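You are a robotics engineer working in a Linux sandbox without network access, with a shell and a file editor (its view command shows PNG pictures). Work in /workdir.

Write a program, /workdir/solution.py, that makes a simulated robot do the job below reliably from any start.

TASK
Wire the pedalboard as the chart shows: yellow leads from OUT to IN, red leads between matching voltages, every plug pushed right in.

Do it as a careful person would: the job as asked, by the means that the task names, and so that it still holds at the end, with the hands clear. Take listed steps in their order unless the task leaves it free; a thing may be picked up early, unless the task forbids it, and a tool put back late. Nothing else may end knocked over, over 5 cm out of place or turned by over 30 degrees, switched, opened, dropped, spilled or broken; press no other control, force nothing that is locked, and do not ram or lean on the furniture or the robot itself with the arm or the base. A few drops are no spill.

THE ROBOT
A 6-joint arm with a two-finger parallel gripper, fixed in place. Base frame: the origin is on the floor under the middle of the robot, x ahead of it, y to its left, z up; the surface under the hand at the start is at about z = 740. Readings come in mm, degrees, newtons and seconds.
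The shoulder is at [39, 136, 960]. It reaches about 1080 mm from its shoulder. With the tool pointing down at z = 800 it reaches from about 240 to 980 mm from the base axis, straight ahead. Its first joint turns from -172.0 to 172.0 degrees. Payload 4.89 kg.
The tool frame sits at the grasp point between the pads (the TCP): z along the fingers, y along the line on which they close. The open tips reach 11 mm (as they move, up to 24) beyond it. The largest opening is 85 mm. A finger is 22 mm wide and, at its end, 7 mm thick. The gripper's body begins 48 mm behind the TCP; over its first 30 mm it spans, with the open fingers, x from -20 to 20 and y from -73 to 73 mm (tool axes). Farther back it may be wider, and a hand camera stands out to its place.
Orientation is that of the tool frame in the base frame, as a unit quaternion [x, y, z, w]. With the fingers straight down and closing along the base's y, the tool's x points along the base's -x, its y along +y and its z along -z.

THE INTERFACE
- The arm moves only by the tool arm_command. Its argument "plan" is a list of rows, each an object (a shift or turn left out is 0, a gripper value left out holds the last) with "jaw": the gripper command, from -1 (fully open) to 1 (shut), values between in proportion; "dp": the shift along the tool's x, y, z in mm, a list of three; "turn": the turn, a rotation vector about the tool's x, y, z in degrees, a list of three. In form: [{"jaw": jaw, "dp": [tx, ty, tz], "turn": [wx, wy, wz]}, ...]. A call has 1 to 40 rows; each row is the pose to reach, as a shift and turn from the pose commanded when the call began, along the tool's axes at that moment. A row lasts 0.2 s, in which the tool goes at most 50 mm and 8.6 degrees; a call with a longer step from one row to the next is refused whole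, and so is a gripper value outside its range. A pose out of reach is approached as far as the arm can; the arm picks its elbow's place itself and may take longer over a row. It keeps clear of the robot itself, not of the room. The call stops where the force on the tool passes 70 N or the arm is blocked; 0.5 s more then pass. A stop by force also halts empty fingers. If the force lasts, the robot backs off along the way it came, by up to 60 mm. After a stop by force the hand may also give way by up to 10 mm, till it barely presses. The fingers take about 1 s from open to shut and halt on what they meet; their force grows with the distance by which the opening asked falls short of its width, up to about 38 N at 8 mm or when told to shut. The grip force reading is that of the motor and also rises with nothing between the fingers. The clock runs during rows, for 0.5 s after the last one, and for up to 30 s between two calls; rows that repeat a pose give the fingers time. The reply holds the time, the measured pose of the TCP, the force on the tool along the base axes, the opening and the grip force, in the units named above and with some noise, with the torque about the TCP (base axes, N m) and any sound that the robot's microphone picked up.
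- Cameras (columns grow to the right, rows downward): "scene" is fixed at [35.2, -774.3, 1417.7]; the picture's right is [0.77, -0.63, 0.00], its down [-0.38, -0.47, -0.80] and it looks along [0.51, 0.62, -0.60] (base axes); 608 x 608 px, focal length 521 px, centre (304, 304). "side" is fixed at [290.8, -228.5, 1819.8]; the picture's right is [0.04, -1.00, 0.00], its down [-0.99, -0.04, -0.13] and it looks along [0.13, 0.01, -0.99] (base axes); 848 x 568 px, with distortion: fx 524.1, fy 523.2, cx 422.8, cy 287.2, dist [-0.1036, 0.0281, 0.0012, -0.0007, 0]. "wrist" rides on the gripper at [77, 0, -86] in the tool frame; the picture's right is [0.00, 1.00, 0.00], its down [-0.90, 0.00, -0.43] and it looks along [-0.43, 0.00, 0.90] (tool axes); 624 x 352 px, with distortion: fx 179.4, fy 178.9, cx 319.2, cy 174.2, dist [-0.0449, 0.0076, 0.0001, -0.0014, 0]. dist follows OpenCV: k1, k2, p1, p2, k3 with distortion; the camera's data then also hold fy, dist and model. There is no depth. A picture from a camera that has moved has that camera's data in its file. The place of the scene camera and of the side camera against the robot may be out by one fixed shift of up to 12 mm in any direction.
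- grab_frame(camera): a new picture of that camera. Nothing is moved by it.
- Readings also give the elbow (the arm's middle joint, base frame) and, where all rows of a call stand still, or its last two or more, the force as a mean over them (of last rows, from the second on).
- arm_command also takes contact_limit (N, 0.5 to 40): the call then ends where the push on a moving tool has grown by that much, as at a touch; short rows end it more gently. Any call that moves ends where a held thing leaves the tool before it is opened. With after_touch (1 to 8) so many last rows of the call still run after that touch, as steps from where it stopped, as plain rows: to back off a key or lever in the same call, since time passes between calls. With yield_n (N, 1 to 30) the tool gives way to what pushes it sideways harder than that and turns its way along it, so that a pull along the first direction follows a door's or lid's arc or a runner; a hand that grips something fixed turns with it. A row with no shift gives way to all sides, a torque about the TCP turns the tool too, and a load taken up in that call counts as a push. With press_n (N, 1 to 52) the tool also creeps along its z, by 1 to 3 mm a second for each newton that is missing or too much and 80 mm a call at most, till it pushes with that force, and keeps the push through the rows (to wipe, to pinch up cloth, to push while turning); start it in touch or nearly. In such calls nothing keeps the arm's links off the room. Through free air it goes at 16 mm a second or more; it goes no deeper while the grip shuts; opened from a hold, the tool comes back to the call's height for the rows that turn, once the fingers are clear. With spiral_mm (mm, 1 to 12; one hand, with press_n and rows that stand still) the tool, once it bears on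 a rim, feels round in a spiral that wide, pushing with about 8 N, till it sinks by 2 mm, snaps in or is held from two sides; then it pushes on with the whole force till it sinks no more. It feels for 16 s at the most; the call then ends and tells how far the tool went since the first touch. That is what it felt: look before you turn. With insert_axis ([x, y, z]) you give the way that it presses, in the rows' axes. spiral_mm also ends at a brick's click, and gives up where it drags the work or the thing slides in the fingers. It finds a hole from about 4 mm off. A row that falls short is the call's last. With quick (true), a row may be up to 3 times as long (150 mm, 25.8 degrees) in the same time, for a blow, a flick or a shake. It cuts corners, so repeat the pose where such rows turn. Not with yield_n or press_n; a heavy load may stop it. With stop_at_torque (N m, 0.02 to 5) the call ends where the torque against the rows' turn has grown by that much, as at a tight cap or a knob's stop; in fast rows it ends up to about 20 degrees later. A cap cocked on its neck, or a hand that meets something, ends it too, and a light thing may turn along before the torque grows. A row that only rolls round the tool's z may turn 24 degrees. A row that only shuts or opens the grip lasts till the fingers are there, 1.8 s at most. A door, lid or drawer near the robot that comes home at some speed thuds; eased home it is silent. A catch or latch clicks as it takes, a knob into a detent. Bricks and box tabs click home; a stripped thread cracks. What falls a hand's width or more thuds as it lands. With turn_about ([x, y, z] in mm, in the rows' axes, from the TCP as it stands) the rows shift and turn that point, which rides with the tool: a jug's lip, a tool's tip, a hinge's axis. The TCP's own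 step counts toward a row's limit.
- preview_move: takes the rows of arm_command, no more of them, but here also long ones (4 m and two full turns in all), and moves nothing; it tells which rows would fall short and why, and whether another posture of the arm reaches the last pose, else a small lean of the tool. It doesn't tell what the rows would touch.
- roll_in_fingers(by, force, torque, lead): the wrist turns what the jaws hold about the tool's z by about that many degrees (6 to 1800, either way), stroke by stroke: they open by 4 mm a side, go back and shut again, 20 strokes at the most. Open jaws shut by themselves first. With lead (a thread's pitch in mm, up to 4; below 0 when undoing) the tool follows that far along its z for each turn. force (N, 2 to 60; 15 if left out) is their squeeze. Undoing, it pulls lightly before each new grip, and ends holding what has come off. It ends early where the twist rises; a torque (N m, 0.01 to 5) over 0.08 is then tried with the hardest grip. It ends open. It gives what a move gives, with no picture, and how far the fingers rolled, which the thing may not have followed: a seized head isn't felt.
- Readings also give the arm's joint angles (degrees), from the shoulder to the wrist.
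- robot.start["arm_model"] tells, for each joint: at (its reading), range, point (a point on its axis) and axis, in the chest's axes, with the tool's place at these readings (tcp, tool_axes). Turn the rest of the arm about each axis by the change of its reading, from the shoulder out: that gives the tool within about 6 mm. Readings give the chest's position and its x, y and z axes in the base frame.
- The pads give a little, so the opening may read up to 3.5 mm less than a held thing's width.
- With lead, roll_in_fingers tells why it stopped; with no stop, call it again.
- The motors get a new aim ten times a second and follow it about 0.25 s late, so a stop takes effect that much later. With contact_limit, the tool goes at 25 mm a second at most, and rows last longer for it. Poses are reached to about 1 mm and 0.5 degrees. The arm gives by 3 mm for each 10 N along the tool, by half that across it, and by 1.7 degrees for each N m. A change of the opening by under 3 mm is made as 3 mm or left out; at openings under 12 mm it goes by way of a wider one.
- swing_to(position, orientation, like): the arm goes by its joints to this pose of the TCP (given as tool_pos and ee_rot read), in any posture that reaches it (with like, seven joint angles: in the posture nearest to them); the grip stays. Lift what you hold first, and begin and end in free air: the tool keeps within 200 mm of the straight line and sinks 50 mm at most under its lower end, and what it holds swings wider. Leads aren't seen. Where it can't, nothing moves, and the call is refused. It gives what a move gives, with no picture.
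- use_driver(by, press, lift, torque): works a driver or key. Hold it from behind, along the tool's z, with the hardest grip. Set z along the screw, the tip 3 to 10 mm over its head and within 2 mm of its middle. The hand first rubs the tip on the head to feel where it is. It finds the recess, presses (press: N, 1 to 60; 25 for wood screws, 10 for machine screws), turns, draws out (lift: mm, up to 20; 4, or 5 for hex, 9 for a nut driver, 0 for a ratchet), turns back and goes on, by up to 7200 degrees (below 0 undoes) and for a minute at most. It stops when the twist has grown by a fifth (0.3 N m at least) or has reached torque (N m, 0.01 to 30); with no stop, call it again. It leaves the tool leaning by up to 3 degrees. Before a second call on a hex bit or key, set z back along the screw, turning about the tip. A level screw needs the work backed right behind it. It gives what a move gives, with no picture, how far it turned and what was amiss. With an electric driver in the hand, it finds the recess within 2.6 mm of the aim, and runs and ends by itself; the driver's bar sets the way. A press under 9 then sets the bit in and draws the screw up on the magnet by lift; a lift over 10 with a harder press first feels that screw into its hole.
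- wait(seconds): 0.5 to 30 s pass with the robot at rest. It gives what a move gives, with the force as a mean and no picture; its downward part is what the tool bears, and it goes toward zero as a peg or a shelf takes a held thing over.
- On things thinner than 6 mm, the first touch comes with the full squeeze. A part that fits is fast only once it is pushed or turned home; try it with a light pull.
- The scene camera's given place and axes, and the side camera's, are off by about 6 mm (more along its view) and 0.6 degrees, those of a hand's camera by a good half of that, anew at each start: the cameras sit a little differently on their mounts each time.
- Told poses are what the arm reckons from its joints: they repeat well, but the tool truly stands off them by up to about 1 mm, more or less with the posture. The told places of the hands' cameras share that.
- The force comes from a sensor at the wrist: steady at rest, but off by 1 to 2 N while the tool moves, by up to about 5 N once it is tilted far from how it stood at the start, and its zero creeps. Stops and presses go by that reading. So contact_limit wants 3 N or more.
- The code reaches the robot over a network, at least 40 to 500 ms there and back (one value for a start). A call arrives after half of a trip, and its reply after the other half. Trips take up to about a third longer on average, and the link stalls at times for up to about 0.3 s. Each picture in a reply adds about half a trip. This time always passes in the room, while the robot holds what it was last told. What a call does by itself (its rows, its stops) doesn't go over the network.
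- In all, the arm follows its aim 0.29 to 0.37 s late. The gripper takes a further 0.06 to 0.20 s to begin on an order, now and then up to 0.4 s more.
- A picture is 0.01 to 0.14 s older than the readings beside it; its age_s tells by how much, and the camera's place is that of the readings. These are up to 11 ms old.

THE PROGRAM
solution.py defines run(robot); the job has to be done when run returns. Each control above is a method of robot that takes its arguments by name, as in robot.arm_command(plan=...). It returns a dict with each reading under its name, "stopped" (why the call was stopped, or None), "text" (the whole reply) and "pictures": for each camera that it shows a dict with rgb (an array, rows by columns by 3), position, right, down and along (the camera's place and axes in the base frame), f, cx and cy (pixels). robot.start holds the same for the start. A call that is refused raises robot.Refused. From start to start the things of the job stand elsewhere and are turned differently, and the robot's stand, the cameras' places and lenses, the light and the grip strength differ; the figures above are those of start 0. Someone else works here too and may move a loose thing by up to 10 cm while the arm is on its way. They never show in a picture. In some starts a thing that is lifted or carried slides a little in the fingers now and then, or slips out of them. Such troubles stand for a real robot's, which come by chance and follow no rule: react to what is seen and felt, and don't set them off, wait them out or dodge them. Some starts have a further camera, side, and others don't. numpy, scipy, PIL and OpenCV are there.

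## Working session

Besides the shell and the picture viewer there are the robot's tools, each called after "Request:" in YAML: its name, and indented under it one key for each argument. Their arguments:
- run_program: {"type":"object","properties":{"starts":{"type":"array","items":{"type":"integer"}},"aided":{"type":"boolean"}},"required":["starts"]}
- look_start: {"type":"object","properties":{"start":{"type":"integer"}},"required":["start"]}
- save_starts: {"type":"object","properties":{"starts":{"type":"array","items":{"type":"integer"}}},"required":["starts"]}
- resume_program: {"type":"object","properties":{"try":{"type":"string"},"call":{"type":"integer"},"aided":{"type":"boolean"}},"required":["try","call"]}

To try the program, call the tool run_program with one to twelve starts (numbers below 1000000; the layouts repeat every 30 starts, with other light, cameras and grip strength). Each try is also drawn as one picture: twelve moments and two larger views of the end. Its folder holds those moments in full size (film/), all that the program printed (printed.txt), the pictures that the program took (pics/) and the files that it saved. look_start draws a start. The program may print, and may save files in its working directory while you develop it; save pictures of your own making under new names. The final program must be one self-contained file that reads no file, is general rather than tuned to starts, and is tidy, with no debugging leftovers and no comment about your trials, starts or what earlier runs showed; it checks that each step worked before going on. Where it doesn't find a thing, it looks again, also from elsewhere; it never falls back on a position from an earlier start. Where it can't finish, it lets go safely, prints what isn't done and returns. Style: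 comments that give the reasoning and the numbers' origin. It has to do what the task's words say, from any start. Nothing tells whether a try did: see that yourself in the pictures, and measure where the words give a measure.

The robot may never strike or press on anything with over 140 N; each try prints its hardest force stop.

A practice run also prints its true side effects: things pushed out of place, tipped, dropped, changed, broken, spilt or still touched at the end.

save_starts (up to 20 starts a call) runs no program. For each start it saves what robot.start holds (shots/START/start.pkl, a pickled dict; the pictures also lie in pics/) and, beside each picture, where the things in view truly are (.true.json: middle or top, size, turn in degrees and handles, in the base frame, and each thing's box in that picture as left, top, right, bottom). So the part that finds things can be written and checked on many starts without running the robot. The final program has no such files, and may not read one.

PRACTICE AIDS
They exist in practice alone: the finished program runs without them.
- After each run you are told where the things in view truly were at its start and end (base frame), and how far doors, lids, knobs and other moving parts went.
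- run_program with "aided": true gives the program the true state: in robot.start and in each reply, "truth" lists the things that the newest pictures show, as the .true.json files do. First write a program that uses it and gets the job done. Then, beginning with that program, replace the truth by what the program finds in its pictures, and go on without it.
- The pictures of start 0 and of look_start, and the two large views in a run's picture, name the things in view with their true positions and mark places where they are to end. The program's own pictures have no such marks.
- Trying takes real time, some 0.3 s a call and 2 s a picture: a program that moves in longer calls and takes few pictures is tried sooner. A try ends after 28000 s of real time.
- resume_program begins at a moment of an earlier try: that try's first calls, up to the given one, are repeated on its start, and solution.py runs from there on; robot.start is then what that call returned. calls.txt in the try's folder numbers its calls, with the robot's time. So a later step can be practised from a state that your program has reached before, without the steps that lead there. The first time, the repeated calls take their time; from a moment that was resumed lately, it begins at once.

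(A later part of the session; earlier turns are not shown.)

View /workdir/v/a.jpg

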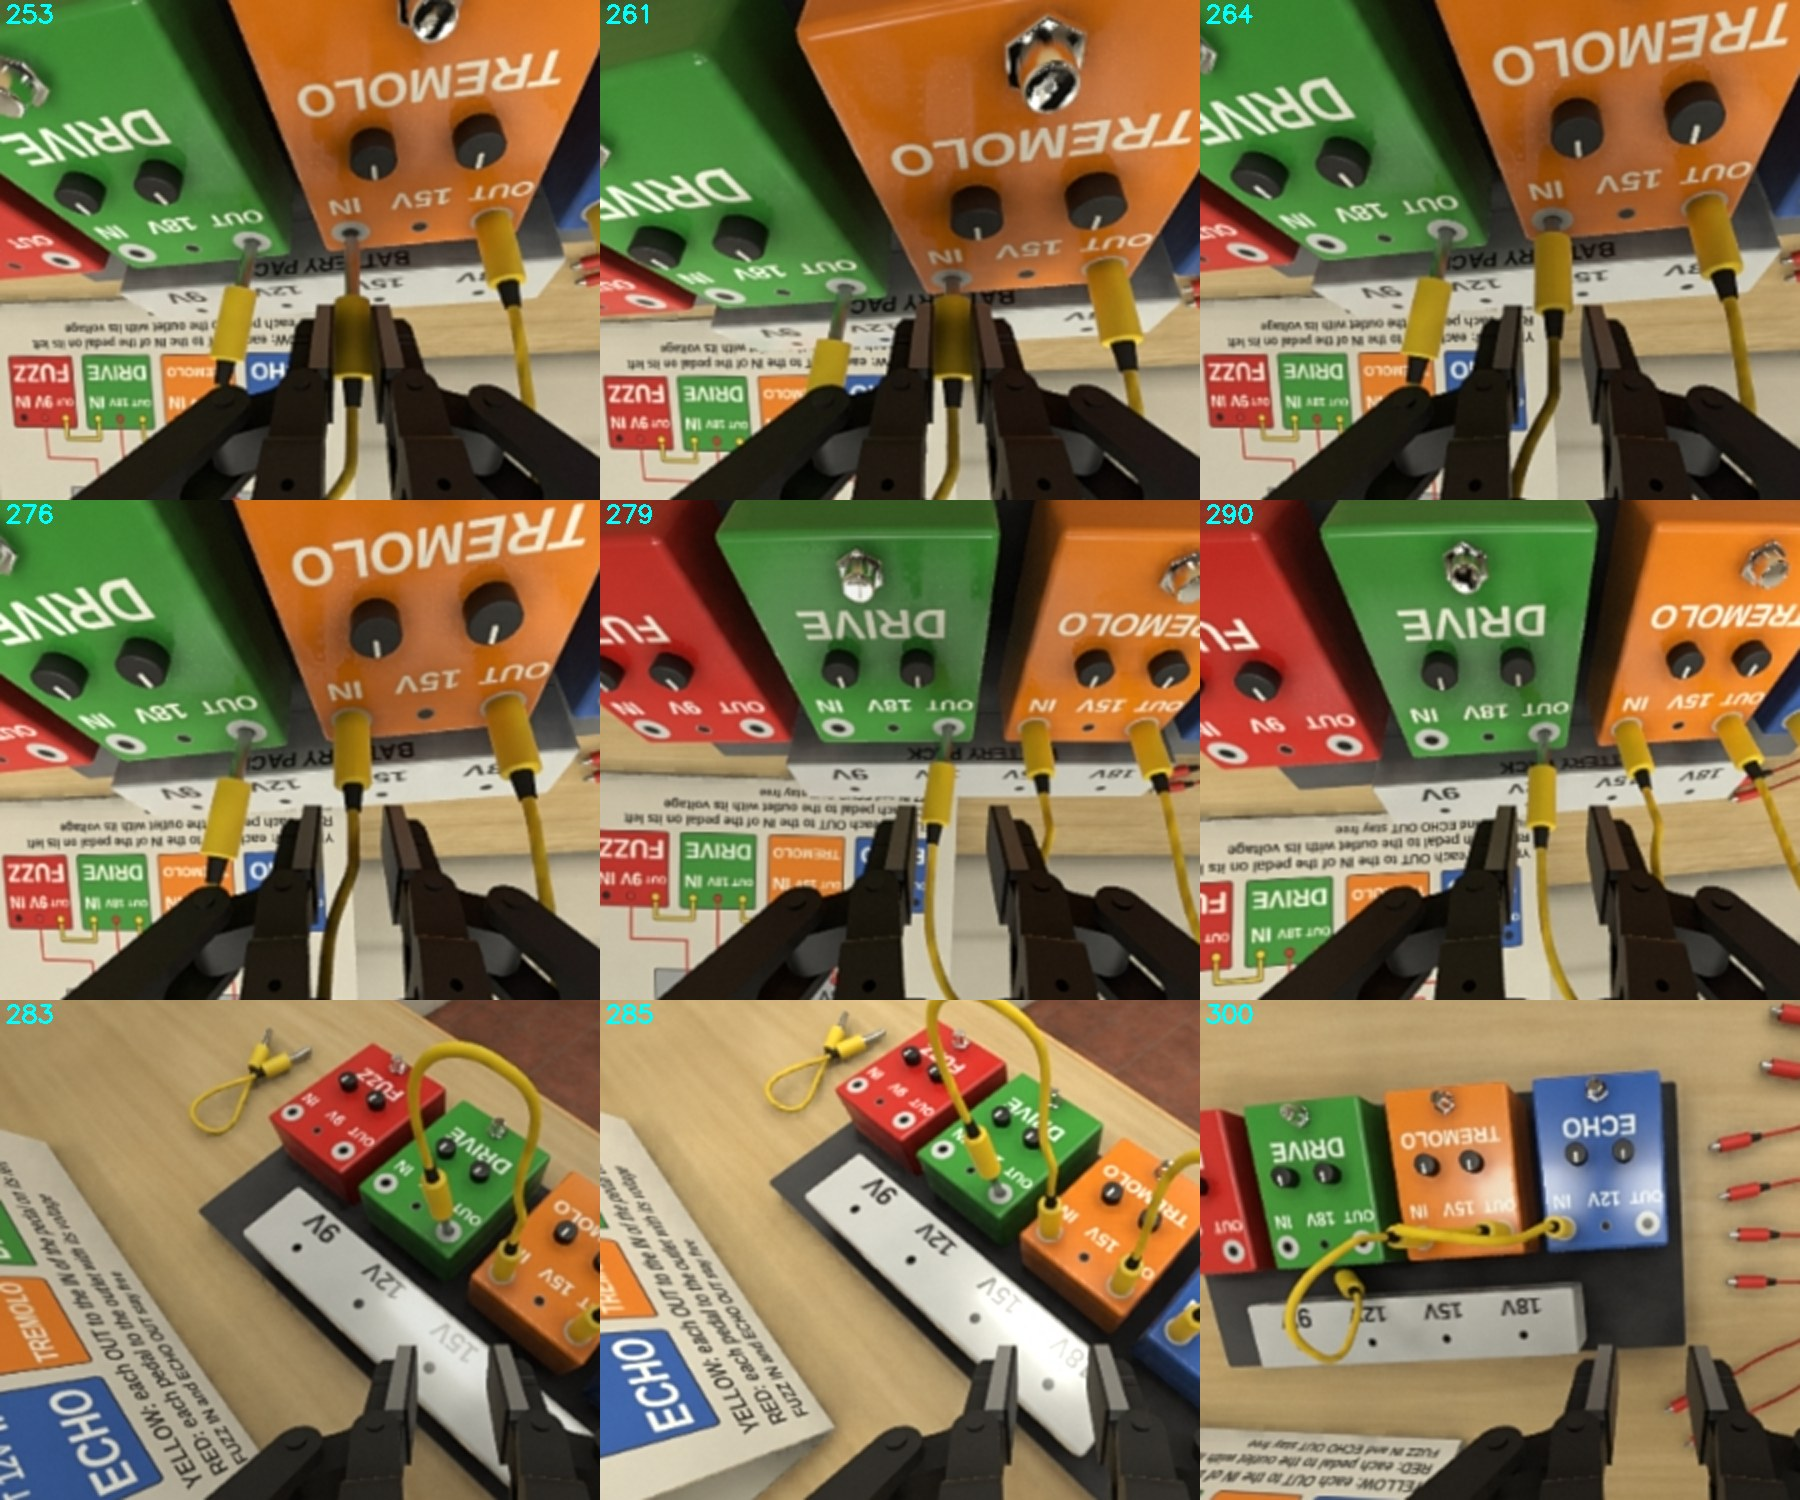

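```bash
cd /workdir && cmp solution.py solution_v18.py && wc solution.py && grep -n "standing_in\|def plan_put_down\|def push_standing\|def finish_patch\|def start_patch" solution.py
```

```text
  2365  15951 125871 solution.py
1220:def plan_put_down(room, held, name, now, loose, views):
1882:    def standing_in(self, view, name, kind, tilts=(0.0,)):
1983:    def push_standing(self, name, kind):
1992:        standing = self.standing_in(arm.look(), name, kind, LEANS)
2024:            plug = self.standing_in(arm.look(), name, home.kind) or felt
2148:    def start_patch(self, pair):
2181:            if self.standing_in(self.check_hold(), other, YELLOW, LEANS):
2198:    def finish_patch(self, first, name):
2297:            plug = np.linalg.norm(sight) < 250 and unit(sight)[2] > -0.88 and self.standing_in(view, name, kind)
```

```bash
cd /workdir && sed -n 1215,1275p solution.py && sed -n 1875,2365p solution.py
```

```text
    grasps = [plan_grasp(room, Plug(plug.kind, plug.middle - 10 * plug.axis, heading(azimuth_of(plug.axis) + turn)),
                         name, loose, []) for turn in (-spread, 0, spread)]
    return np.mean([grasp.score if grasp and grasp.direct else -10.0 for grasp in grasps])


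def plan_put_down(room, held, name, now, loose, views):
    """Poses that lay a whole lead on a bare part of the table, its cord trailing; None if there is none."""
    kind, places = held.kind, []
    trail = kind.cord / 2 + 30
    area = box_points((-trail, -60, -kind.radius), (60, 60, -kind.radius), 6)
    for u, v, turn in grid((-440, -380, -320, -260, 260, 320, 380, 440), np.arange(-180, 181, 45), range(0, 360, 30)):
        plug = Plug(kind, room.board.to_base([u, v, kind.radius - BOARD_HEIGHT]), heading(room.board.facing + turn))
        spot = plug.middle + area @ axes(UP, plug.axis).T
        if room.distance(spot[::7]).min() > 5:
            places.append((150 * bare(views, spot).mean() - np.linalg.norm(plug.middle - now) / 40, plug))
    ways = []
    for score, plug in sorted(places, key=lambda place: -place[0]):
        down = lying_pose(held, plug.middle + 1.5 * UP, azimuth_of(plug.axis))
        way = [shifted(down, kind.hang * UP - 0.6 * trail * plug.axis), shifted(down, 25 * UP - 15 * plug.axis), down]
        if route_slack(room, *interpolate([way[0], *way], 15.0), work_opening(kind), None, ()).min() > 0:
            ways.append((score + 2 * ease_of_taking(room, plug, name, loose, 35), way))
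        if len(ways) == 30:
            break
    return max(ways, key=lambda way: way[0])[1] if ways else None


def laying_places(room, first, second, loose, bearings):
    """Where a power lead's free end can lie while the other is in the first socket, each with a
    score for how well it can be taken to the second; the best first.

    Its cord turns it till it points away from the socket and up to 5 degrees farther to the front,
    and lets it lie 240 mm from there, give or take 40 mm. So it is kept away from the loose plugs
    and the cords behind them.
    """
    socket, places = room.board.socket(first), []
    for away in heading(bearings):
        plug = Plug(RED, np.append((socket + 240 * away)[:2], room.table + RED.radius), away)
        spot = plug.middle + box_points((-40, -20, 0), (70, 20, 0), 4) @ axes(UP, away).T
        cord = socket + np.linspace(15, 150, 20)[:, None] * away + 35 * UP
        # Nearer the robot than the pedals, the table may end.
        if (room.board.to_local(spot)[:, 1].min() > -110 and room.distance(spot).min() > 5
                and min(room.distance(cord, skip=(first,)).min(), room.cord_distance(cord, (first,)).min()) > 6):
            crowding = sum(ramp(segment_distance(spot, other.tip, other.tail - 110 * other.axis), 45, 5).mean()
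                           for other in loose)
            turned = replace(plug, axis=unit(away - 0.09 * room.board.v))
            places.append((ease_of_taking(room, turned, second, [], 10) - 14 * crowding, plug))
    return sorted(places, key=lambda place: -place[0])


def plan_laying(room, first, second, loose, held):
    """For a power lead on its way to the first socket: how its free end will lie, the hand's
    lean at the socket, and the way there; None if there is none.

    The free end is dragged behind the plug that is held. The cord has to leave the hand at its
    back, so the hand must be able to lean the other way. The left is the better side: fetched from
    the right, a lead lays its slack on the pedal, where the plug may come down on it.
    """
    plans = []
    for score, laid in laying_places(room, first, second, loose, np.arange(0.0, 360.0, 7.5)):
        lean = plan_lean(room, held, first, azimuth_of(-laid.axis), 60)
        over = room.board.socket(first) + (RED.pin + HOVER) * UP
        """The pose with the held plug's pin this high over a socket."""
        return upright_pose(self.held, self.room.board.socket(name) + (self.held.kind.pin + height) * UP, lean)

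    def pin_offset(self, name):
        """From a socket's mouth to the tip of the held plug, by the arm's readings."""
        return self.held.to_base(self.arm.measured).tip - self.room.board.socket(name)

    def standing_in(self, view, name, kind, tilts=(0.0,)):
        """The plug that stands in this socket, right in or not, if the view shows one. One that is
        only started may lean to the side a little: tilts are the angles to try."""
        home, mouth = self.room.plug_in(name, kind), self.room.board.socket(name)
        across = unit(np.cross(UP, view.position - mouth))
        for tilt in np.radians(tilts):
            axis = np.sin(tilt) * across - np.cos(tilt) * UP
            plug = Plug(kind, mouth - kind.barrel / 2 * axis, axis)
            offset = axial_offset(view, plug, kind.pin + 4)
            if offset is not None:
                plug = plug.moved(offset * axis)
                fitted = fit_plug([view], plug, across[None], across[None])
                if offset > -0.88 * kind.pin and np.linalg.norm(fitted.tip - plug.tip) < 3:
                    return home.moved(-offset * UP)
        return None

    def find_hole(self, name, lean):
        """Starts the pin in its socket. On the rim it doesn't sink under a second, harder push.

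        Then it tries next to that, first along the hand's lean, where the pads don't centre a plug.
        It is lifted for each try, as dragging it would turn it in the fingers.
        """
        arm = self.arm
        arm.resync()
        for along, aside in PECKS:
            off = along * heading(lean) + aside * heading(lean + 90.0)
            hover, touch, push = (shifted(self.over(name, lean, height), off) for height in (HOVER, -2.5, -6.0))
            arm.tare, arm.snapped = arm.force, False
            self.move(hover, touch, step=8.0, settle=1)
            before = arm.measured[0][2]
            self.move(push, step=8.0, settle=1)
            # What it has just sunk and how deep it is add up to 2.4 mm at most on the rim, to 3.2 in a hole.
            if before - arm.measured[0][2] - self.pin_offset(name)[2] > 2.8:
                return
            self.move(hover, step=8.0, settle=2)
            self.check_hold()
        raise Setback(f'the pin did not find {name}')

    def push_down(self, most, longest):
        """Pushes in steps of at most longest, until the plug snaps home or bears the most force."""
        arm, start = self.arm, self.arm.measured[0][2]
        for _ in range(30):
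            missing = (GRIP_PUSH if arm.snapped else most) - arm.load[2]
            if missing < 3 or arm.width < BOOT or start - arm.measured[0][2] > YELLOW.pin:
                break
            # A side load jams the pin, so the hand gives way to it: the arm takes 7 N for a mm.
            step = arm.load * (1, 1, 0) / 7 - min(missing / STIFFNESS + 1, longest) * UP
            whole = arm.move(shifted(arm.pose, step), settle=2)
            if arm.snapped and not whole:       # one that had jammed goes home with a jolt
                arm.resync()
                return
            self.check(whole)
        self.move(shifted(arm.pose, max(arm.load[2], 0.0) / STIFFNESS * UP), settle=1)

    def push_in(self, name, exit_way=(), tries=2):
        """Pushes in the held plug, whose pin is started in this socket, lets go and backs off: by the
        shifts of exit_way, or else along the fingers."""
        arm, kind = self.arm, self.held.kind
        self.push_down(GRIP_PUSH, 8.0)
        if not arm.snapped:
            with suppress(Setback):     # with its pin in the socket, it can't be askew
                self.check_hold()
            if self.pin_offset(name)[2] > -2.0:
                self.move(shifted(arm.pose, 4 * HOVER * UP))
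                raise Setback(f'the plug does not enter {name}')
        felt = self.room.plug_in(name, kind).moved((self.pin_offset(name)[2] + kind.pin) * UP)
        held, self.held = self.held, None
        rot = arm.pose[1]
        right_in, plug = self.confirm(name, felt)
        if plug and not right_in and tries > 1:
            self.move((plug.middle - rot @ held.middle, rot), step=10.0, turn=5.0, settle=2)
            self.start_anew(name, held)
            self.push_in(name, exit_way, tries - 1)
            return
        self.back_off(*(exit_way or [10 * UP - 45 * rot[:, 2]]))
        if not right_in:
            raise Setback(f'the plug is not home in {name}')

    def start_anew(self, name, held):
        """A plug that stays proud under the hardest push may have a cord under it. So it is drawn
        out, high enough for a cord to spring back, and comes in low from the side, sweeping it away."""
        arm, lean = self.arm, hand_angles(*self.arm.pose)[0]
        arm.grip(0.0)
        if not arm.shift(90 * UP, step=15.0, contact_limit=GRIP_PUSH):
            raise Setback(f'the plug is stuck in {name}')
        self.held = held
        self.check(True)
        self.started.remove(name)
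        arm.resync()
        self.check_hold()
        aside = (25 if name in OUTLETS else -25) * self.room.board.v
        low = self.over(name, lean, HOVER / 2)
        for pose in (shifted(arm.pose, aside), shifted(low, aside), low):
            self.move(pose, step=15.0, contact_limit=SNAG)
        self.find_hole(name, lean)

    def plug_in(self, name, lean, exit_way=()):
        """From over a socket: puts the held plug right in and lets go."""
        self.find_hole(name, lean)
        self.push_in(name, exit_way)

    def push_standing(self, name, kind):
        """Pushes in the plug in this socket, if a close look shows it standing proud there."""
        arm, room, skip = self.arm, self.room, (name,)
        arm.opening = work_opening(kind)
        plug = room.plug_in(name, kind).moved(0.75 * kind.pin * UP)
        grasp = plan_grasp(room, plug, name, [], [], room.board.facing + 180.0, skip)
        if not grasp:
            raise Setback(f'no room to take the plug in {name}')
        self.travel(shifted(grasp.pose, grasp.approach), skip=skip)
        standing = self.standing_in(arm.look(), name, kind, LEANS)
        if not standing or (name in room.seated and standing.face[2] < room.board.origin[2] + LOOSE):
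            self.started.discard(name)
            return
        room.seated.pop(name, None)
        self.started.add(name)
        arm.snapped = False
        if standing.face[2] > room.board.origin[2] + 6:
            self.shut_on(standing, grasp._replace(pose=shifted(grasp.pose, standing.middle - plug.middle)), skip)
            self.push_in(name)
        else:       # round the barrel of so low a plug, the fingers would meet its neighbour
            right_in = self.confirm(name, standing)[0]
            self.back_off(grasp.approach)
            if not right_in:
                raise Setback(f'the plug is not home in {name}')

    def confirm(self, name, felt):
        """Lets go of a plug that was pushed in, and presses it until it is seen to be right in.
        Where a cord hides it, the place at which the fingers last felt it has to do. A cord in front
        of it can also make it look higher than it is, so after the hardest push the lower one counts.

        Returns whether it is right in, and the plug as it stands, if that is known.
        """
        arm, home = self.arm, self.room.plug_in(name, felt.kind)
        self.started.add(name)
        arm.grip(2 * home.kind.radius + 8)
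        arm.resync()
        # With the pads beside the boot, the camera sees all of the barrel.
        beside_boot = (home.tail - 2 * UP - arm.pose[1] @ (PAD, 0, TIP), arm.pose[1])
        latched = pressed = False
        for attempt in range(4):
            self.move(beside_boot, step=20.0, turn=5.0, settle=1)
            plug = self.standing_in(arm.look(), name, home.kind) or felt
            if pressed and felt.middle[2] < plug.middle[2]:
                plug = felt
            # The snap comes up to 2 mm short of the stop, so a plug that doesn't look flush then is
            # pressed once more. Without a snap it has to have borne the hardest push, and to be flush.
            most = PROUD if latched else FLUSH if arm.snapped or pressed else -np.inf
            if plug and (plug.middle - home.middle)[2] < most:
                self.started.remove(name)
                self.room.seated[name] = home.kind
                return True, plug
            if not plug or attempt == 3:
                return False, plug
            latched |= arm.snapped
            felt = self.press_home(plug)
            pressed = felt is not None and not arm.snapped

    def press_home(self, plug):
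        """Shut on the boot, the fingers bear on the barrel's shoulder, and can push with any force.

        They lean just enough for the cord to pass the palm, with their lower corners on the axis,
        or farther on if the cord has tilted the plug out of their reach.
        Returns the plug as they leave it; None if they found no boot, or slid off it.
        """
        arm, opening, felt = self.arm, self.arm.opening, None
        lean, shoulder = hand_angles(*arm.pose)[0], plug.tail - plug.kind.boot * UP
        rot, corner = hand_rotation(lean, -20.0), (PAD - 1, 0, TIP)
        for farther in (0.0, 2.5, 5.0):
            self.move((shoulder + 3 * UP + farther * heading(lean) - rot @ corner, rot), step=10.0, turn=5.0, settle=2)
            arm.tare, arm.snapped = arm.force, False
            arm.grip(0.0)
            if BOOT < arm.width < 10:       # on the boot, not on the cord or the barrel
                self.push_down(MOST_PUSH, 4.0)
            width = arm.width
            if BOOT < width < 10 or arm.snapped:
                felt = plug.moved((arm.measured[0] + rot @ corner - shoulder)[2] * UP)
            arm.grip(opening)
            if felt or width > BOOT:
                break
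        return felt


# ---------------------------------------------------------------------------------------------
# The job.
# ---------------------------------------------------------------------------------------------
ROUNDS, TRIES = 3, 6
PATIENCE = 3600.0       # s; the job takes a third of this


class Job(Handler):
    def take_lead(self, kind, name, count):
        """Takes a plug of a free lead, after laying the lead nearer if it is out of easy reach."""
        for _ in range(3):
            plug, direct = self.pick(*self.find_lead(kind, name, count), name)
            partners = [other for other in self.loose if paired(plug, other)]
            if len(partners) == 1:
                self.loose.remove(partners[0])
            if direct:
                self.put = None
                return
            self.put_down(name, 15.0)
        raise Setback(f'no {kind.colour} plug can be taken the right way round')

    def leave_free_end(self, first):
        self.free_ends[first] = self.held.to_base(self.arm.measured)
        self.let_go()

    @contextmanager
    def leading(self, way, first):
        """Takes the free end of the lead in the first socket along a way. If that fails, or what is
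        done with it there, it is laid back where it was: dropped, it could fall out of reach."""
        try:
            for pose in way[1:]:        # leg by leg, as the force reading drifts with the hand's tilt
                whole = self.arm.move(pose, step=20.0, contact_limit=TUG)
                if not whole:
                    self.room.barred.append(pose)
                self.check(whole)
            yield
        except Setback:
            if self.held:
                self.retrace([shifted(way[0], 3 * UP), *way[1:]])
                self.leave_free_end(first)
            raise

    def plug_in_free_end(self, way, first, name, lean):
        with self.leading(way, first):
            self.move(way[-1], settle=2)
            self.check_hold()
            self.plug_in(name, lean)

    # ----------------------------------------------------------------------------- patch leads
    def find_partner(self, view):
        """The other plug of the patch lead that is held upright. It hangs beside it, pin down."""
        held, rot = self.held.to_base(self.arm.measured), self.arm.measured[1]
        # The cord keeps it 20 to 45 mm to the side; what is farther off stands in the next pedal.
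        places = grid(np.arange(-55, 56, 2.5), np.arange(-110, 16, 2.5))
        places = places[np.abs(places[:, 0]) > 17]
        points = held.middle - 8 * unit(rot[:, 0] * (1, 1, 0)) + places[:, :1] * rot[:, 1] + places[:, 1:] * UP
        points = points[np.argsort(-blob_response([view], YELLOW, points))[:150]]
        tilts = np.radians(np.arange(-40, 41, 8))[:, None]
        middles, tried = np.broadcast_arrays(points[:, None], np.sin(tilts) * rot[:, 1] - np.cos(tilts) * UP)
        scores = plug_quality([view], YELLOW, middles, tried)
        best = np.unravel_index(np.argmax(scores), scores.shape)
        partner = fit_plug([view], Plug(YELLOW, middles[best], tried[best]), np.eye(3), rot[:, 1][None], 0.1)
        return fit_hanging(view, partner) if partner.quality >= 0.55 else None

    def see_partner(self, shifts, slants):
        """The hanging plug. Its slant is noted, and the shift of the held one's tip."""
        view = self.check_hold()
        shifts.append(tip_shift(view, self.held.to_base(self.arm.measured)))
        partner = self.find_partner(view)
        if partner is None:
            raise Setback("the lead's other plug is not in sight")
        slants.append(np.degrees(np.cross(UP, fit_hanging(view, partner, 0.1).axis)))
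        return partner

    def follow_tip(self, shifts):
        """The stiff cord can turn the held plug between the pads, which are 20 mm behind its face.
        A sighting of the shiny pin can be false, so it takes several to count."""
        held, shift = self.held, np.median(shifts)
        if shift > 2.0:
            pivot = held.face - 20 * held.axis
            axis = unit(held.tip + min(shift, 7.0) * axes(held.axis, CAMERA - held.tip)[:, 0] - pivot)
            self.held = Plug(YELLOW, pivot + (20 - YELLOW.barrel / 2) * axis, axis)

    def start_patch(self, pair):
        """Lets the hanging plug of a patch lead drop into its socket, then plugs in the one held.

        Set down anywhere else, the stiff cord would push it over, often in between two pedals.
        """
        arm, board = self.arm, self.room.board
        middle = (board.socket(pair[0]) + board.socket(pair[1])) / 2
        front = board.facing + 180.0
        self.carry_lead(upright_pose(self.held, middle + 145 * UP, self.lean_at(pair[0], front)), 4)
        shifts, slants = [0.0], []
        partner = self.see_partner(shifts, slants).to_tool(arm.measured)
        side = np.sign(arm.measured[1] @ partner.middle @ board.u)
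        name, other = pair if side > 0 else pair[::-1]
        lean = self.lean_at(name, front - 10 * side)
        socket, aim, swing = board.socket(other), board.socket(other) + 15 * UP, np.zeros(3)
        for attempt in range(8):
            rot = plan_swing(self.room, self.held, partner, socket - 20 * UP, self.over(name, lean, 0.0)[1], swing)
            above = aim - rot @ partner.tip, rot
            for _ in range(5):
                # It follows a hop better than a small step. Its swing takes ten rows to die away.
                self.move(shifted(above, 40 * UP), above, step=21.0, settle=10)
                partner = self.see_partner(shifts, slants)
                error, partner = aim - partner.tip, partner.to_tool(arm.measured)
                if np.linalg.norm(error[:2]) < 1.3:
                    break
                above = shifted(above, error)
            drop = min(35 - error[2], self.pin_offset(name)[2] - HOVER)
            self.move(shifted(arm.pose, -drop * UP), step=18.0, settle=3)
            view = arm.look()
            landed, held = self.find_partner(view), self.held
            self.follow_tip(shifts)
            hover = self.over(name, lean, HOVER)
            self.move((np.append(hover[0][:2], arm.pose[0][2]), hover[1]), hover, step=8.0, settle=10)
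            if self.standing_in(self.check_hold(), other, YELLOW, LEANS):
                self.started.add(other)
                self.plug_in(name, lean)
                return
            slant = np.median(slants, 0)
            if attempt == 2 and np.linalg.norm(slant) > 13:
                # A twisted cord holds it too much aslant for the jack. The hand makes up for that as
                # far as it can without hiding one plug or shading the other.
                swing, aim = 14 * unit(slant), socket + 15 * UP
            elif landed:    # its tip was on the pedal, which tells its distance better than its size
                sight = landed.tip - view.position
                miss = view.position + sight * (socket[2] - view.position[2]) / sight[2] - socket
                aim = aim - miss * min(0.8, 4.0 / np.linalg.norm(miss))
            self.move(shifted(arm.pose, 75 * UP), step=15.0)
            self.held = held
        raise Setback(f'the hanging plug did not drop into {other}')

    def finish_patch(self, first, name):
        """For a second plug that has not stayed in its jack."""
        arm, room, board = self.arm, self.room, self.room.board
        front = board.facing + 180.0
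        plug, direct = self.pick(*self.find_free_end(first, name), name, front, (name,))
        lean = self.lean_at(name, front)
        lifted = shifted(arm.pose, max(board.origin[2] + 2 * HOVER - plug.tip[2], 5.0) * UP)
        corners = plan_route(room, lifted, self.over(name, lean, HOVER), 14.0,
                             Load(self.held, room.plug_in(first, YELLOW).tail), (name,))
        if not direct or not corners:
            raise Setback('no way from the free end to its socket')
        self.plug_in_free_end([arm.pose, lifted, *corners], first, name, lean)

    # ----------------------------------------------------------------------------- power leads
    def start_feed(self, name, second):
        """Plugs in the held end of a power lead, and on the way lays the other on the table.

        Left to hang, that end would drop between the pedals and the pack, out of the fingers' reach.
        """
        plan = plan_laying(self.room, name, second, [*self.loose, *self.free_ends.values()], self.held)
        if plan is None:
            raise Setback('no room to lay a free end')
        laid, lean, way = plan
        self.carry_lead(way[0], 4)
        self.move(*way[1:], step=20.0, settle=2)
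        self.check_hold()
        self.free_ends[name] = laid
        # Coming down aslant, the camera may slip under an earlier lead. The same way leads out again.
        self.plug_in(name, lean, [30 * UP, 30 * UP + way[-3][0] - way[-2][0]])

    def finish_feed(self, first, name):
        """Plugs in the free end. If it can't be taken the right way as it lies, it is turned first."""
        arm, room, board = self.arm, self.room, self.room.board
        anchor = room.plug_in(first, RED).tail
        for _ in range(3):
            plug, direct = self.pick(*self.find_free_end(first, name), name)
            lifted = shifted(arm.pose, 60 * UP + 15 * unit((anchor - plug.tail) * (1, 1, 0)))
            lean = direct and plan_lean(room, self.held, name, azimuth_of(board.socket(name) - anchor), 75)
            hover = lean and self.over(name, lean.azimuth, HOVER)
            corners = lean and plan_carry(room, lifted, hover, Load(self.held, anchor),
                                          name not in OUTLETS and room.tangle(*hover) > 0)
            if corners:
                self.plug_in_free_end([arm.pose, lifted, *corners], first, name, lean.azimuth)
                return
            lifted = shifted(arm.pose, 30 * UP)
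            way = plan_turning(room, first, name, self.loose, self.held, lifted, self.turned)
            if way is None:
                break
            with self.leading([arm.pose, lifted, *way[:-1]], first), suppress(Setback):
                self.ease_to(way[-1])       # a plug that has turned in the fingers touches early
            self.leave_free_end(first)
            self.turned.append(self.free_ends[first])
        raise Setback('the free end cannot be taken the right way round')

    # ----------------------------------------------------------------------------- the whole
    def missing(self, pairs=PATCHES + FEEDS):
        return [pair for pair in pairs if not all(name in self.room.seated for name in pair)]

    def wire(self, kind, pair):
        """Does what is left to do for one pair of sockets."""
        seated = self.room.seated
        self.arm.opening = work_opening(kind)
        if not any(name in seated or name in self.started for name in pair):
            if pair[0] in self.free_ends:       # a lead that has come out again lies in the way, so it goes first
                self.put = self.free_ends.pop(pair[0]), 100.0
            self.take_lead(kind, pair[0], len(self.missing(PATCHES if kind is YELLOW else FEEDS)))
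            if kind is YELLOW:
                self.start_patch(pair)
            else:
                self.start_feed(*pair)
        for name in pair:
            if name in self.started:
                self.push_standing(name, kind)
        first, second = sorted(pair, key=lambda name: name not in seated)
        if first not in seated:
            raise Setback('the lead has come out again')
        if second not in seated:
            (self.finish_patch if kind is YELLOW else self.finish_feed)(first, second)
        self.free_ends.pop(first, None)
        self.turned.clear()

    def recover(self, pair):
        """After a setback: empties the hand, lifts it clear and sees whether the board has moved."""
        if self.held and not any(name in self.room.seated for name in pair):
            self.started -= set(pair)
            with suppress(Setback):
                # By its other plug, a lead that hung badly may hang well.
                self.put_down(pair[0], -70.0)
        with suppress(Setback):
            if self.arm.opening < work_opening(RED):
                self.let_go()
            self.relocate_board()

    def heights(self, view):
        """How far above their home the plugs stand that this view shows well: {socket: mm}."""
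        found = {}
        for name, kind in self.room.seated.items():
            home = self.room.plug_in(name, kind)
            sight = home.middle - view.position
            plug = np.linalg.norm(sight) < 250 and unit(sight)[2] > -0.88 and self.standing_in(view, name, kind)
            if plug:
                found[name] = (plug.middle - home.middle)[2]
        return found

    def inspect(self):
        """Looks at all plugs again, as a pull on a cord may have loosened one since it went in."""
        room, lowest = self.room, {}
        for name in list(room.seated):
            # From the free side of its row, and slanted enough to show its height.
            toward, views = unit(room.board.v * (-1 if name in OUTLETS else 1) - 1.2 * UP), []
            for _ in range(2):
                if lowest.get(name, np.inf) > LOOSE:
                    with suppress(Setback):
                        views.append(self.look_at(room.board.socket(name) + 25 * UP, 210.0,
                                                  lambda sights: 4 * sights @ toward, views))
                        for other, height in self.heights(views[-1]).items():
                            lowest[other] = min(height, lowest.get(other, np.inf))
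            if lowest.get(name, 0.0) > LOOSE:
                try:
                    self.push_standing(name, room.seated[name])
                except Setback:
                    self.let_go()
            elif name not in lowest and views and all(spot_sockets(view, room.board, [name], 2) for view in views):
                barrel = room.board.socket(name) + np.linspace(6, 22, 5)[:, None] * UP
                if clutter(views, barrel).mean() < 0.5:
                    del room.seated[name]

    def wire_all(self):
        for _ in range(ROUNDS):
            self.room.barred.clear()
            for pair in self.missing():
                for _ in range(TRIES):
                    if self.arm.reading['time'] > PATIENCE:
                        return
                    try:
                        self.wire(YELLOW if pair in PATCHES else RED, pair)
                        break
                    except Setback as setback:
                        print(f'Setback with the lead between {pair[0]} and {pair[1]}: {setback}.')
                        self.recover(pair)
            self.inspect()
            if not self.missing():
                return

    def withdraw(self):
        """Takes the empty hand up and away from the work."""
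        try:
            self.travel((self.room.board.to_base([0, -120, 260]), hand_rotation(180.0, 0.0)))
        except Setback:
            self.back_off(raised(self.room, self.arm.pose)[0] - self.arm.pose[0])


def run(robot):
    job = Job(robot)
    try:
        job.locate_board()
    except Setback as setback:
        print(f'Nothing is wired: {setback}.')
        return
    try:
        job.wire_all()
        job.withdraw()
    except (Caught, Setback) as trouble:
        print(f'Stopped: {trouble}.')
    for first, second in job.missing():
        print(f'Not done: the lead between {first} and {second}.')
    if not job.missing():
        print('All seven leads are plugged in.')
```

```bash
cd /workdir && ls -d */ | head -30; for d in $(find . -maxdepth 2 -type d \( -name '063_*' -o -name '064_*' \) | sort); do echo "$d $(stat -c %y $d/printed.txt | cut -c1-19) calls=$(wc -l < $d/calls.txt) last=$(tail -1 $d/calls.txt | cut -c1-40) | $(tail -1 $d/printed.txt | cut -c1-70)"; done; cat t73.py
```

```text
__pycache__/
pics/
runs/
shots/
src/
src_v1/
src_v10/
src_v11/
src_v12/
src_v13/
src_v13b/
src_v14/
src_v15/
src_v16/
src_v17/
src_v18/
src_v2/
src_v3/
src_v4/
src_v5/
src_v6/
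src_v7/
src_v9/
start0/
v/
./runs/063_start1440 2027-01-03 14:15:48 calls=431 last=431 994.9 s arm_command | All seven leads are plugged in.
./runs/063_start1441 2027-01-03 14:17:46 calls=478 last=478 1149.0 s arm_command | All seven leads are plugged in.
./runs/063_start1442 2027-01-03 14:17:49 calls=493 last=493 1132.5 s arm_command | All seven leads are plugged in.
./runs/063_start1443 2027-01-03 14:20:56 calls=510 last=510 1158.1 s arm_command | All seven leads are plugged in.
./runs/063_start1444 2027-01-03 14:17:43 calls=511 last=511 1041.3 s arm_command | All seven leads are plugged in.
./runs/063_start1445 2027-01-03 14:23:14 calls=528 last=528 1286.5 s arm_command | All seven leads are plugged in.
./runs/063_start1446 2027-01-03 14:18:01 calls=515 last=515 1117.3 s arm_command | All seven leads are plugged in.
./runs/063_start1447 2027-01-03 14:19:50 calls=514 last=514 1187.9 s arm_command | All seven leads are plugged in.
./runs/063_start1448 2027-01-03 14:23:17 calls=532 last=532 1207.3 s arm_command | All seven leads are plugged in.
./runs/063_start1449 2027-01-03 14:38:35 calls=766 last=766 1552.6 s arm_command | All seven leads are plugged in.
./runs/063_start1450 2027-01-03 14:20:01 calls=520 last=520 1146.5 s arm_command | All seven leads are plugged in.
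./runs/063_start1451 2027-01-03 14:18:58 calls=460 last=460 1169.4 s arm_command | All seven leads are plugged in.
./runs/064_start1452 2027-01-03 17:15:39 calls=539 last=539 1219.6 s arm_command | All seven leads are plugged in.
./runs/064_start1453 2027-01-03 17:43:00 calls=1129 last=1129 3458.6 s arm_command | Not done: the lead between TREMOLO IN and DRIVE OUT.
./runs/064_start1454 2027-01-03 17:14:42 calls=510 last=510 1144.9 s arm_command | All seven leads are plugged in.
./runs/064_start1455 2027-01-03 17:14:35 calls=524 last=524 1194.8 s arm_command | All seven leads are plugged in.
./runs/064_start1456 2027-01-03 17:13:08 calls=459 last=459 1115.5 s arm_command | All seven leads are plugged in.
./runs/064_start1457 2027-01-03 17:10:03 calls=473 last=473 1032.2 s arm_command | All seven leads are plugged in.
./runs/064_start1458 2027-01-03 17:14:49 calls=549 last=549 1147.4 s arm_command | All seven leads are plugged in.
./runs/064_start1459 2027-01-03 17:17:12 calls=500 last=500 1324.8 s arm_command | All seven leads are plugged in.
./runs/064_start1460 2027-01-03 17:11:09 calls=428 last=428 1115.9 s arm_command | All seven leads are plugged in.
./runs/064_start1461 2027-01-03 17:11:32 calls=448 last=448 976.0 s arm_command | All seven leads are plugged in.
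./runs/064_start1462 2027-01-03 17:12:00 calls=465 last=465 1027.7 s arm_command | All seven leads are plugged in.
./runs/064_start1479 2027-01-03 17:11:16 calls=461 last=461 1065.3 s arm_command | All seven leads are plugged in.
import sys; sys.argv=['x','64_1453']
exec(open('mkres2.py').read().split("S=[]")[0])
room=Room(b,Frame(co,cf))
for nm in ('ECHO IN','TREMOLO OUT','TREMOLO IN'): room.seated[nm]=YELLOW
def P_(n,o=26.): return pic(rundir(r)+'/pics/%d_wrist.png'%n,corr,g,o)
j=Job.__new__(Job); j.room=room
for n,o in ((253,14.),(264,22.),(276,22.),(279,26.),(290,26.)):
    print(n, j.standing_in(P_(n,o),'DRIVE OUT',YELLOW,LEANS) is not None, j.standing_in(P_(n,o),'DRIVE OUT',YELLOW,LEANS+(18,-18,24,-24,30,-30)) is not None)
vs=[P_(281),P_(283),P_(285),P_(288)]
pts=b.socket('DRIVE OUT')+box_points((-60,-60,0),(60,60,70),3.)
print(b.to_local(b.socket('DRIVE OUT')))
for vv in (vs[:2],vs[2:],vs[2:]+[P_(290)]):
    for p in find_plugs(vv,YELLOW,pts,False,3): print(show(room,p),'tip',b.to_local(p.tip).round(1))
    print()
```

```bash
cd /workdir && sed -n 1,110p solution.py; grep -n "LEANS" solution.py; python3 lint.py | tail -5
```

```text
"""Wire the pedalboard: three yellow patch leads and four red power leads.

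Lengths are in mm and angles in degrees. Board coordinates have their origin in the middle of the
pedals' row of sockets, u to the right along that row, v to the back and the third axis up.
"""
import itertools
from collections import namedtuple
from contextlib import contextmanager, suppress
from dataclasses import dataclass, replace

import cv2
import numpy as np
from scipy.optimize import least_squares
from scipy.spatial.transform import Rotation

UP = np.array([0.0, 0.0, 1.0])

# ---------------------------------------------------------------------------------------------
# The things. Sizes are measured in calibrated pictures of the hand camera.
# ---------------------------------------------------------------------------------------------
TABLE_Z = 740.0
BOARD_HEIGHT = 65.5             # table to the tops of the pedals and of the battery pack
PLATE_HEIGHT = 20.5             # the black plate under them
PEDALS = {'ECHO': -158.4, 'TREMOLO': -52.8, 'DRIVE': 52.8, 'FUZZ': 158.4}     # u of each middle
OUTLETS = {'18V': -90.0, '15V': -30.0, '12V': 30.0, '9V': 90.0}
OUTLET_V = 77.0
SOCKETS = {f'{pedal} {name}': (u + du, 0.0) for pedal, u in PEDALS.items()
           for name, du in (('OUT', -30.0), ('DC', 0.0), ('IN', 30.0))}
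SOCKETS.update({name: (u, OUTLET_V) for name, u in OUTLETS.items()})

# What the chart shows, in the order of work. The patch leads come first, as the limp power leads
# could cover their jacks. The outlets are filled from the left, as the hand leans over those to
# the right. Of each power lead, the socket from which its free end lies handiest comes first.
PATCHES = [('ECHO IN', 'TREMOLO OUT'), ('TREMOLO IN', 'DRIVE OUT'), ('DRIVE IN', 'FUZZ OUT')]
FEEDS = [('18V', 'DRIVE DC'), ('15V', 'TREMOLO DC'), ('ECHO DC', '12V'), ('9V', 'FUZZ DC')]

CHART_HALF_WIDTH, CHART_LENGTH, CHART_LEAN = 210.0, 297.0, 30.0      # an A3 card, leaning back

RGB = {'blue': (40, 85, 180), 'orange': (225, 120, 35), 'green': (60, 145, 55),
       'red': (190, 35, 35), 'grey': (175, 178, 182), 'black': (45, 45, 48),
       'wood': (190, 165, 120), 'white': (200, 198, 192)}
PEDAL_COLOURS = ('blue', 'orange', 'green', 'red')


@dataclass(frozen=True)
class Kind:
    """A kind of lead. Each plug is a metal pin, a coloured barrel and a black boot, in a line."""
    colour: str
    radius: float
    barrel: float
    pin: float
    boot: float
    cord: float
    hang: float     # how far below the TCP the other plug ends when one is held up


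YELLOW = Kind('yellow', 7.0, 30.0, 30.0, 10.0, 185.0, 125.0)
RED = Kind('red', 6.0, 26.0, 10.0, 10.0, 290.0, 275.0)


def unit(v):
    v = np.asarray(v, float)
    return v / np.maximum(np.linalg.norm(v, axis=-1, keepdims=True), 1e-9)


def heading(azimuth):
    """The level direction at this angle from the base's x."""
    a = np.radians(azimuth)
    return np.stack([np.cos(a), np.sin(a), np.zeros_like(a)], -1)


def azimuth_of(v):
    return np.degrees(np.arctan2(v[..., 1], v[..., 0]))


def wrap(angle):
    return (angle + 180.0) % 360.0 - 180.0


def axes(z, x):
    """The right-handed frame with this z, and its x as near as can be to the one given."""
    z = unit(z)
    x = unit(x - np.sum(x * z, -1, keepdims=True) * z)
    return np.stack([x, np.cross(z, x), z], -1)


def grid(*ranges):
    return np.array(list(itertools.product(*ranges)), float)


class Frame:
    """An upright frame (the board's or the chart's); facing is the azimuth of its v."""

    def __init__(self, origin, facing):
        self.origin, self.facing = np.array(origin, float), float(facing)
        self.u, self.v = heading(facing - 90.0), heading(facing)
        self.rot = np.stack([self.u, self.v, UP], 1)

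    def to_base(self, points):
        return np.asarray(points, float) @ self.rot.T + self.origin

    def to_local(self, points):
        return (np.asarray(points, float) - self.origin) @ self.rot

    def socket(self, name):
        return self.to_base([*SOCKETS[name], 0.0])


# ---------------------------------------------------------------------------------------------
# Pictures, and finding the board and the chart in them.
1710:LEANS = (0.0, 6.0, -6.0, 12.0, -12.0)       # of a patch plug that stands loose in its jack
1992:        standing = self.standing_in(arm.look(), name, kind, LEANS)
2181:            if self.standing_in(self.check_hold(), other, YELLOW, LEANS):
2225 # Coming down aslant, the camera may slip under an earlier lead. The same way leads out again.
2247 # a plug that has turned in the fingers touches early
2261 # a lead that has come out again lies in the way, so it goes first
2284 # By its other plug, a lead that hung badly may hang well.
2306 # From the free side of its row, and slanted enough to show its height.
```

```bash
cd /workdir && grep -n -A18 "def standing_in" src/*.py; grep -n -B2 -A4 "standing_in(" src/50_job.py | head -60; cat mkres2.py | head -40; grep -ih "stand" runs/062_start*/printed.txt | head -20
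```

```text
src/50_job.py:474:    def standing_in(self, view, name, kind, tilts=(0.0,)):
src/50_job.py-475-        """The plug that stands in this socket, right in or not, if the view shows one. One that is
src/50_job.py-476-        only started may lean to the side a little: tilts are the angles to try."""
src/50_job.py-477-        home, mouth = self.room.plug_in(name, kind), self.room.board.socket(name)
src/50_job.py-478-        across = unit(np.cross(UP, view.position - mouth))
src/50_job.py-479-        for tilt in np.radians(tilts):
src/50_job.py-480-            axis = np.sin(tilt) * across - np.cos(tilt) * UP
src/50_job.py-481-            plug = Plug(kind, mouth - kind.barrel / 2 * axis, axis)
src/50_job.py-482-            offset = axial_offset(view, plug, kind.pin + 4)
src/50_job.py-483-            if offset is not None:
src/50_job.py-484-                plug = plug.moved(offset * axis)
src/50_job.py-485-                fitted = fit_plug([view], plug, across[None], across[None])
src/50_job.py-486-                log('STANDING', name, round(np.degrees(tilt)), offset, ((fitted.tip - plug.tip) @ across).round(1), round(fitted.quality, 2), true_miss(self, plug))  # DEV
src/50_job.py-487-                if offset > -0.88 * kind.pin and np.linalg.norm(fitted.tip - plug.tip) < 3:
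src/50_job.py-488-                    return home.moved(-offset * UP)
src/50_job.py-489-        return None
src/50_job.py-490-
src/50_job.py-491-    def find_hole(self, name, lean):
src/50_job.py-492-        """Starts the pin in its socket. On the rim it doesn't sink under a second, harder push.
472-        return self.held.to_base(self.arm.measured).tip - self.room.board.socket(name)
473-
474:    def standing_in(self, view, name, kind, tilts=(0.0,)):
475-        """The plug that stands in this socket, right in or not, if the view shows one. One that is
476-        only started may lean to the side a little: tilts are the angles to try."""
477-        home, mouth = self.room.plug_in(name, kind), self.room.board.socket(name)
478-        across = unit(np.cross(UP, view.position - mouth))
--
585-            raise Setback(f'no room to take the plug in {name}')
586-        self.travel(shifted(grasp.pose, grasp.approach), skip=skip)
587:        standing = self.standing_in(arm.look(), name, kind, LEANS)
588-        if not standing or (name in room.seated and standing.face[2] < room.board.origin[2] + LOOSE):
589-            self.started.discard(name)
590-            return
591-        room.seated.pop(name, None)
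--
617-        for attempt in range(4):
618-            self.move(beside_boot, step=20.0, turn=5.0, settle=1)
619:            plug = self.standing_in(arm.look(), name, home.kind) or felt
620-            if pressed and felt.middle[2] < plug.middle[2]:
621-                plug = felt
622-            # The snap comes up to 2 mm short of the stop, so a plug that doesn't look flush then is
623-            # pressed once more. Without a snap it has to have borne the hardest push, and to be flush.
--
777-            hover = self.over(name, lean, HOVER)
778-            self.move((np.append(hover[0][:2], arm.pose[0][2]), hover[1]), hover, step=8.0, settle=10)
779:            if self.standing_in(self.check_hold(), other, YELLOW, LEANS):
780-                self.started.add(other)
781-                self.plug_in(name, lean)
782-                return
783-            slant = np.median(slants, 0)
--
897-            home = self.room.plug_in(name, kind)
898-            sight = home.middle - view.position
899:            plug = np.linalg.norm(sight) < 250 and unit(sight)[2] > -0.88 and self.standing_in(view, name, kind)
900-            if plug:
901-                found[name] = (plug.middle - home.middle)[2]
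902-        return found
903-
# mkres2.py RUN_START : prelude for resumed drivers, from a final-build run's pictures
exec(open('/workdir/dl.py').read())
import json,os
r=sys.argv[1]; s=int(r.split('_')[1])%30
def pic(path,corr=np.zeros(6),gains=1.0,opening=85.):
    d=json.load(open(path[:-4]+'.json')); d['rgb']=cv2.imread(path)[...,::-1]
    cam=np.stack([d['right'],d['down'],d['along']],1)
    inTool=np.array([[0,1,0],[-.902,0,-.431],[-.431,0,.902]]).T
    rot=Rotation.from_matrix(cam@inTool.T).as_matrix()
    return View(d,((np.array(d['position'])-rot@CAMERA,rot),opening),corr,gains)
o,f,co,cf=pickle.load(open('boards.pkl','rb'))[s]
P=[p for p in sorted(glob.glob(rundir(r)+'/pics/*_wrist.png')) if not os.path.basename(p).startswith('000')]
V=[pic(p) for p in P[:4]]; b,corr,n,e=calibrate(V,Frame(o,f)); g=white_balance(V,b)
S=[]
for p in glob.glob(rundir(r)+'/pics/000_*.png'):
    if 'wrist' in p: S.append(pic(p))
    else:
        d=json.load(open(p[:-4]+'.json')); d['rgb']=cv2.imread(p)[...,::-1]; S.append(View(d))
ch=find_chart(S,find_board(S)[0])[0]
print(f'''
# {n} {e}
def resumed(robot):
    job=Job(robot); job.room=Room(Frame({b.origin.tolist()},{b.facing}),Frame({ch.origin.tolist()},{ch.facing}))
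    job.arm.correction=np.array({corr.tolist()}); job.arm.gains=np.array({g.tolist()},np.float32)
    job.arm.opening=0.0 if job.arm.width<16 else job.arm.width
    return job
''')
```

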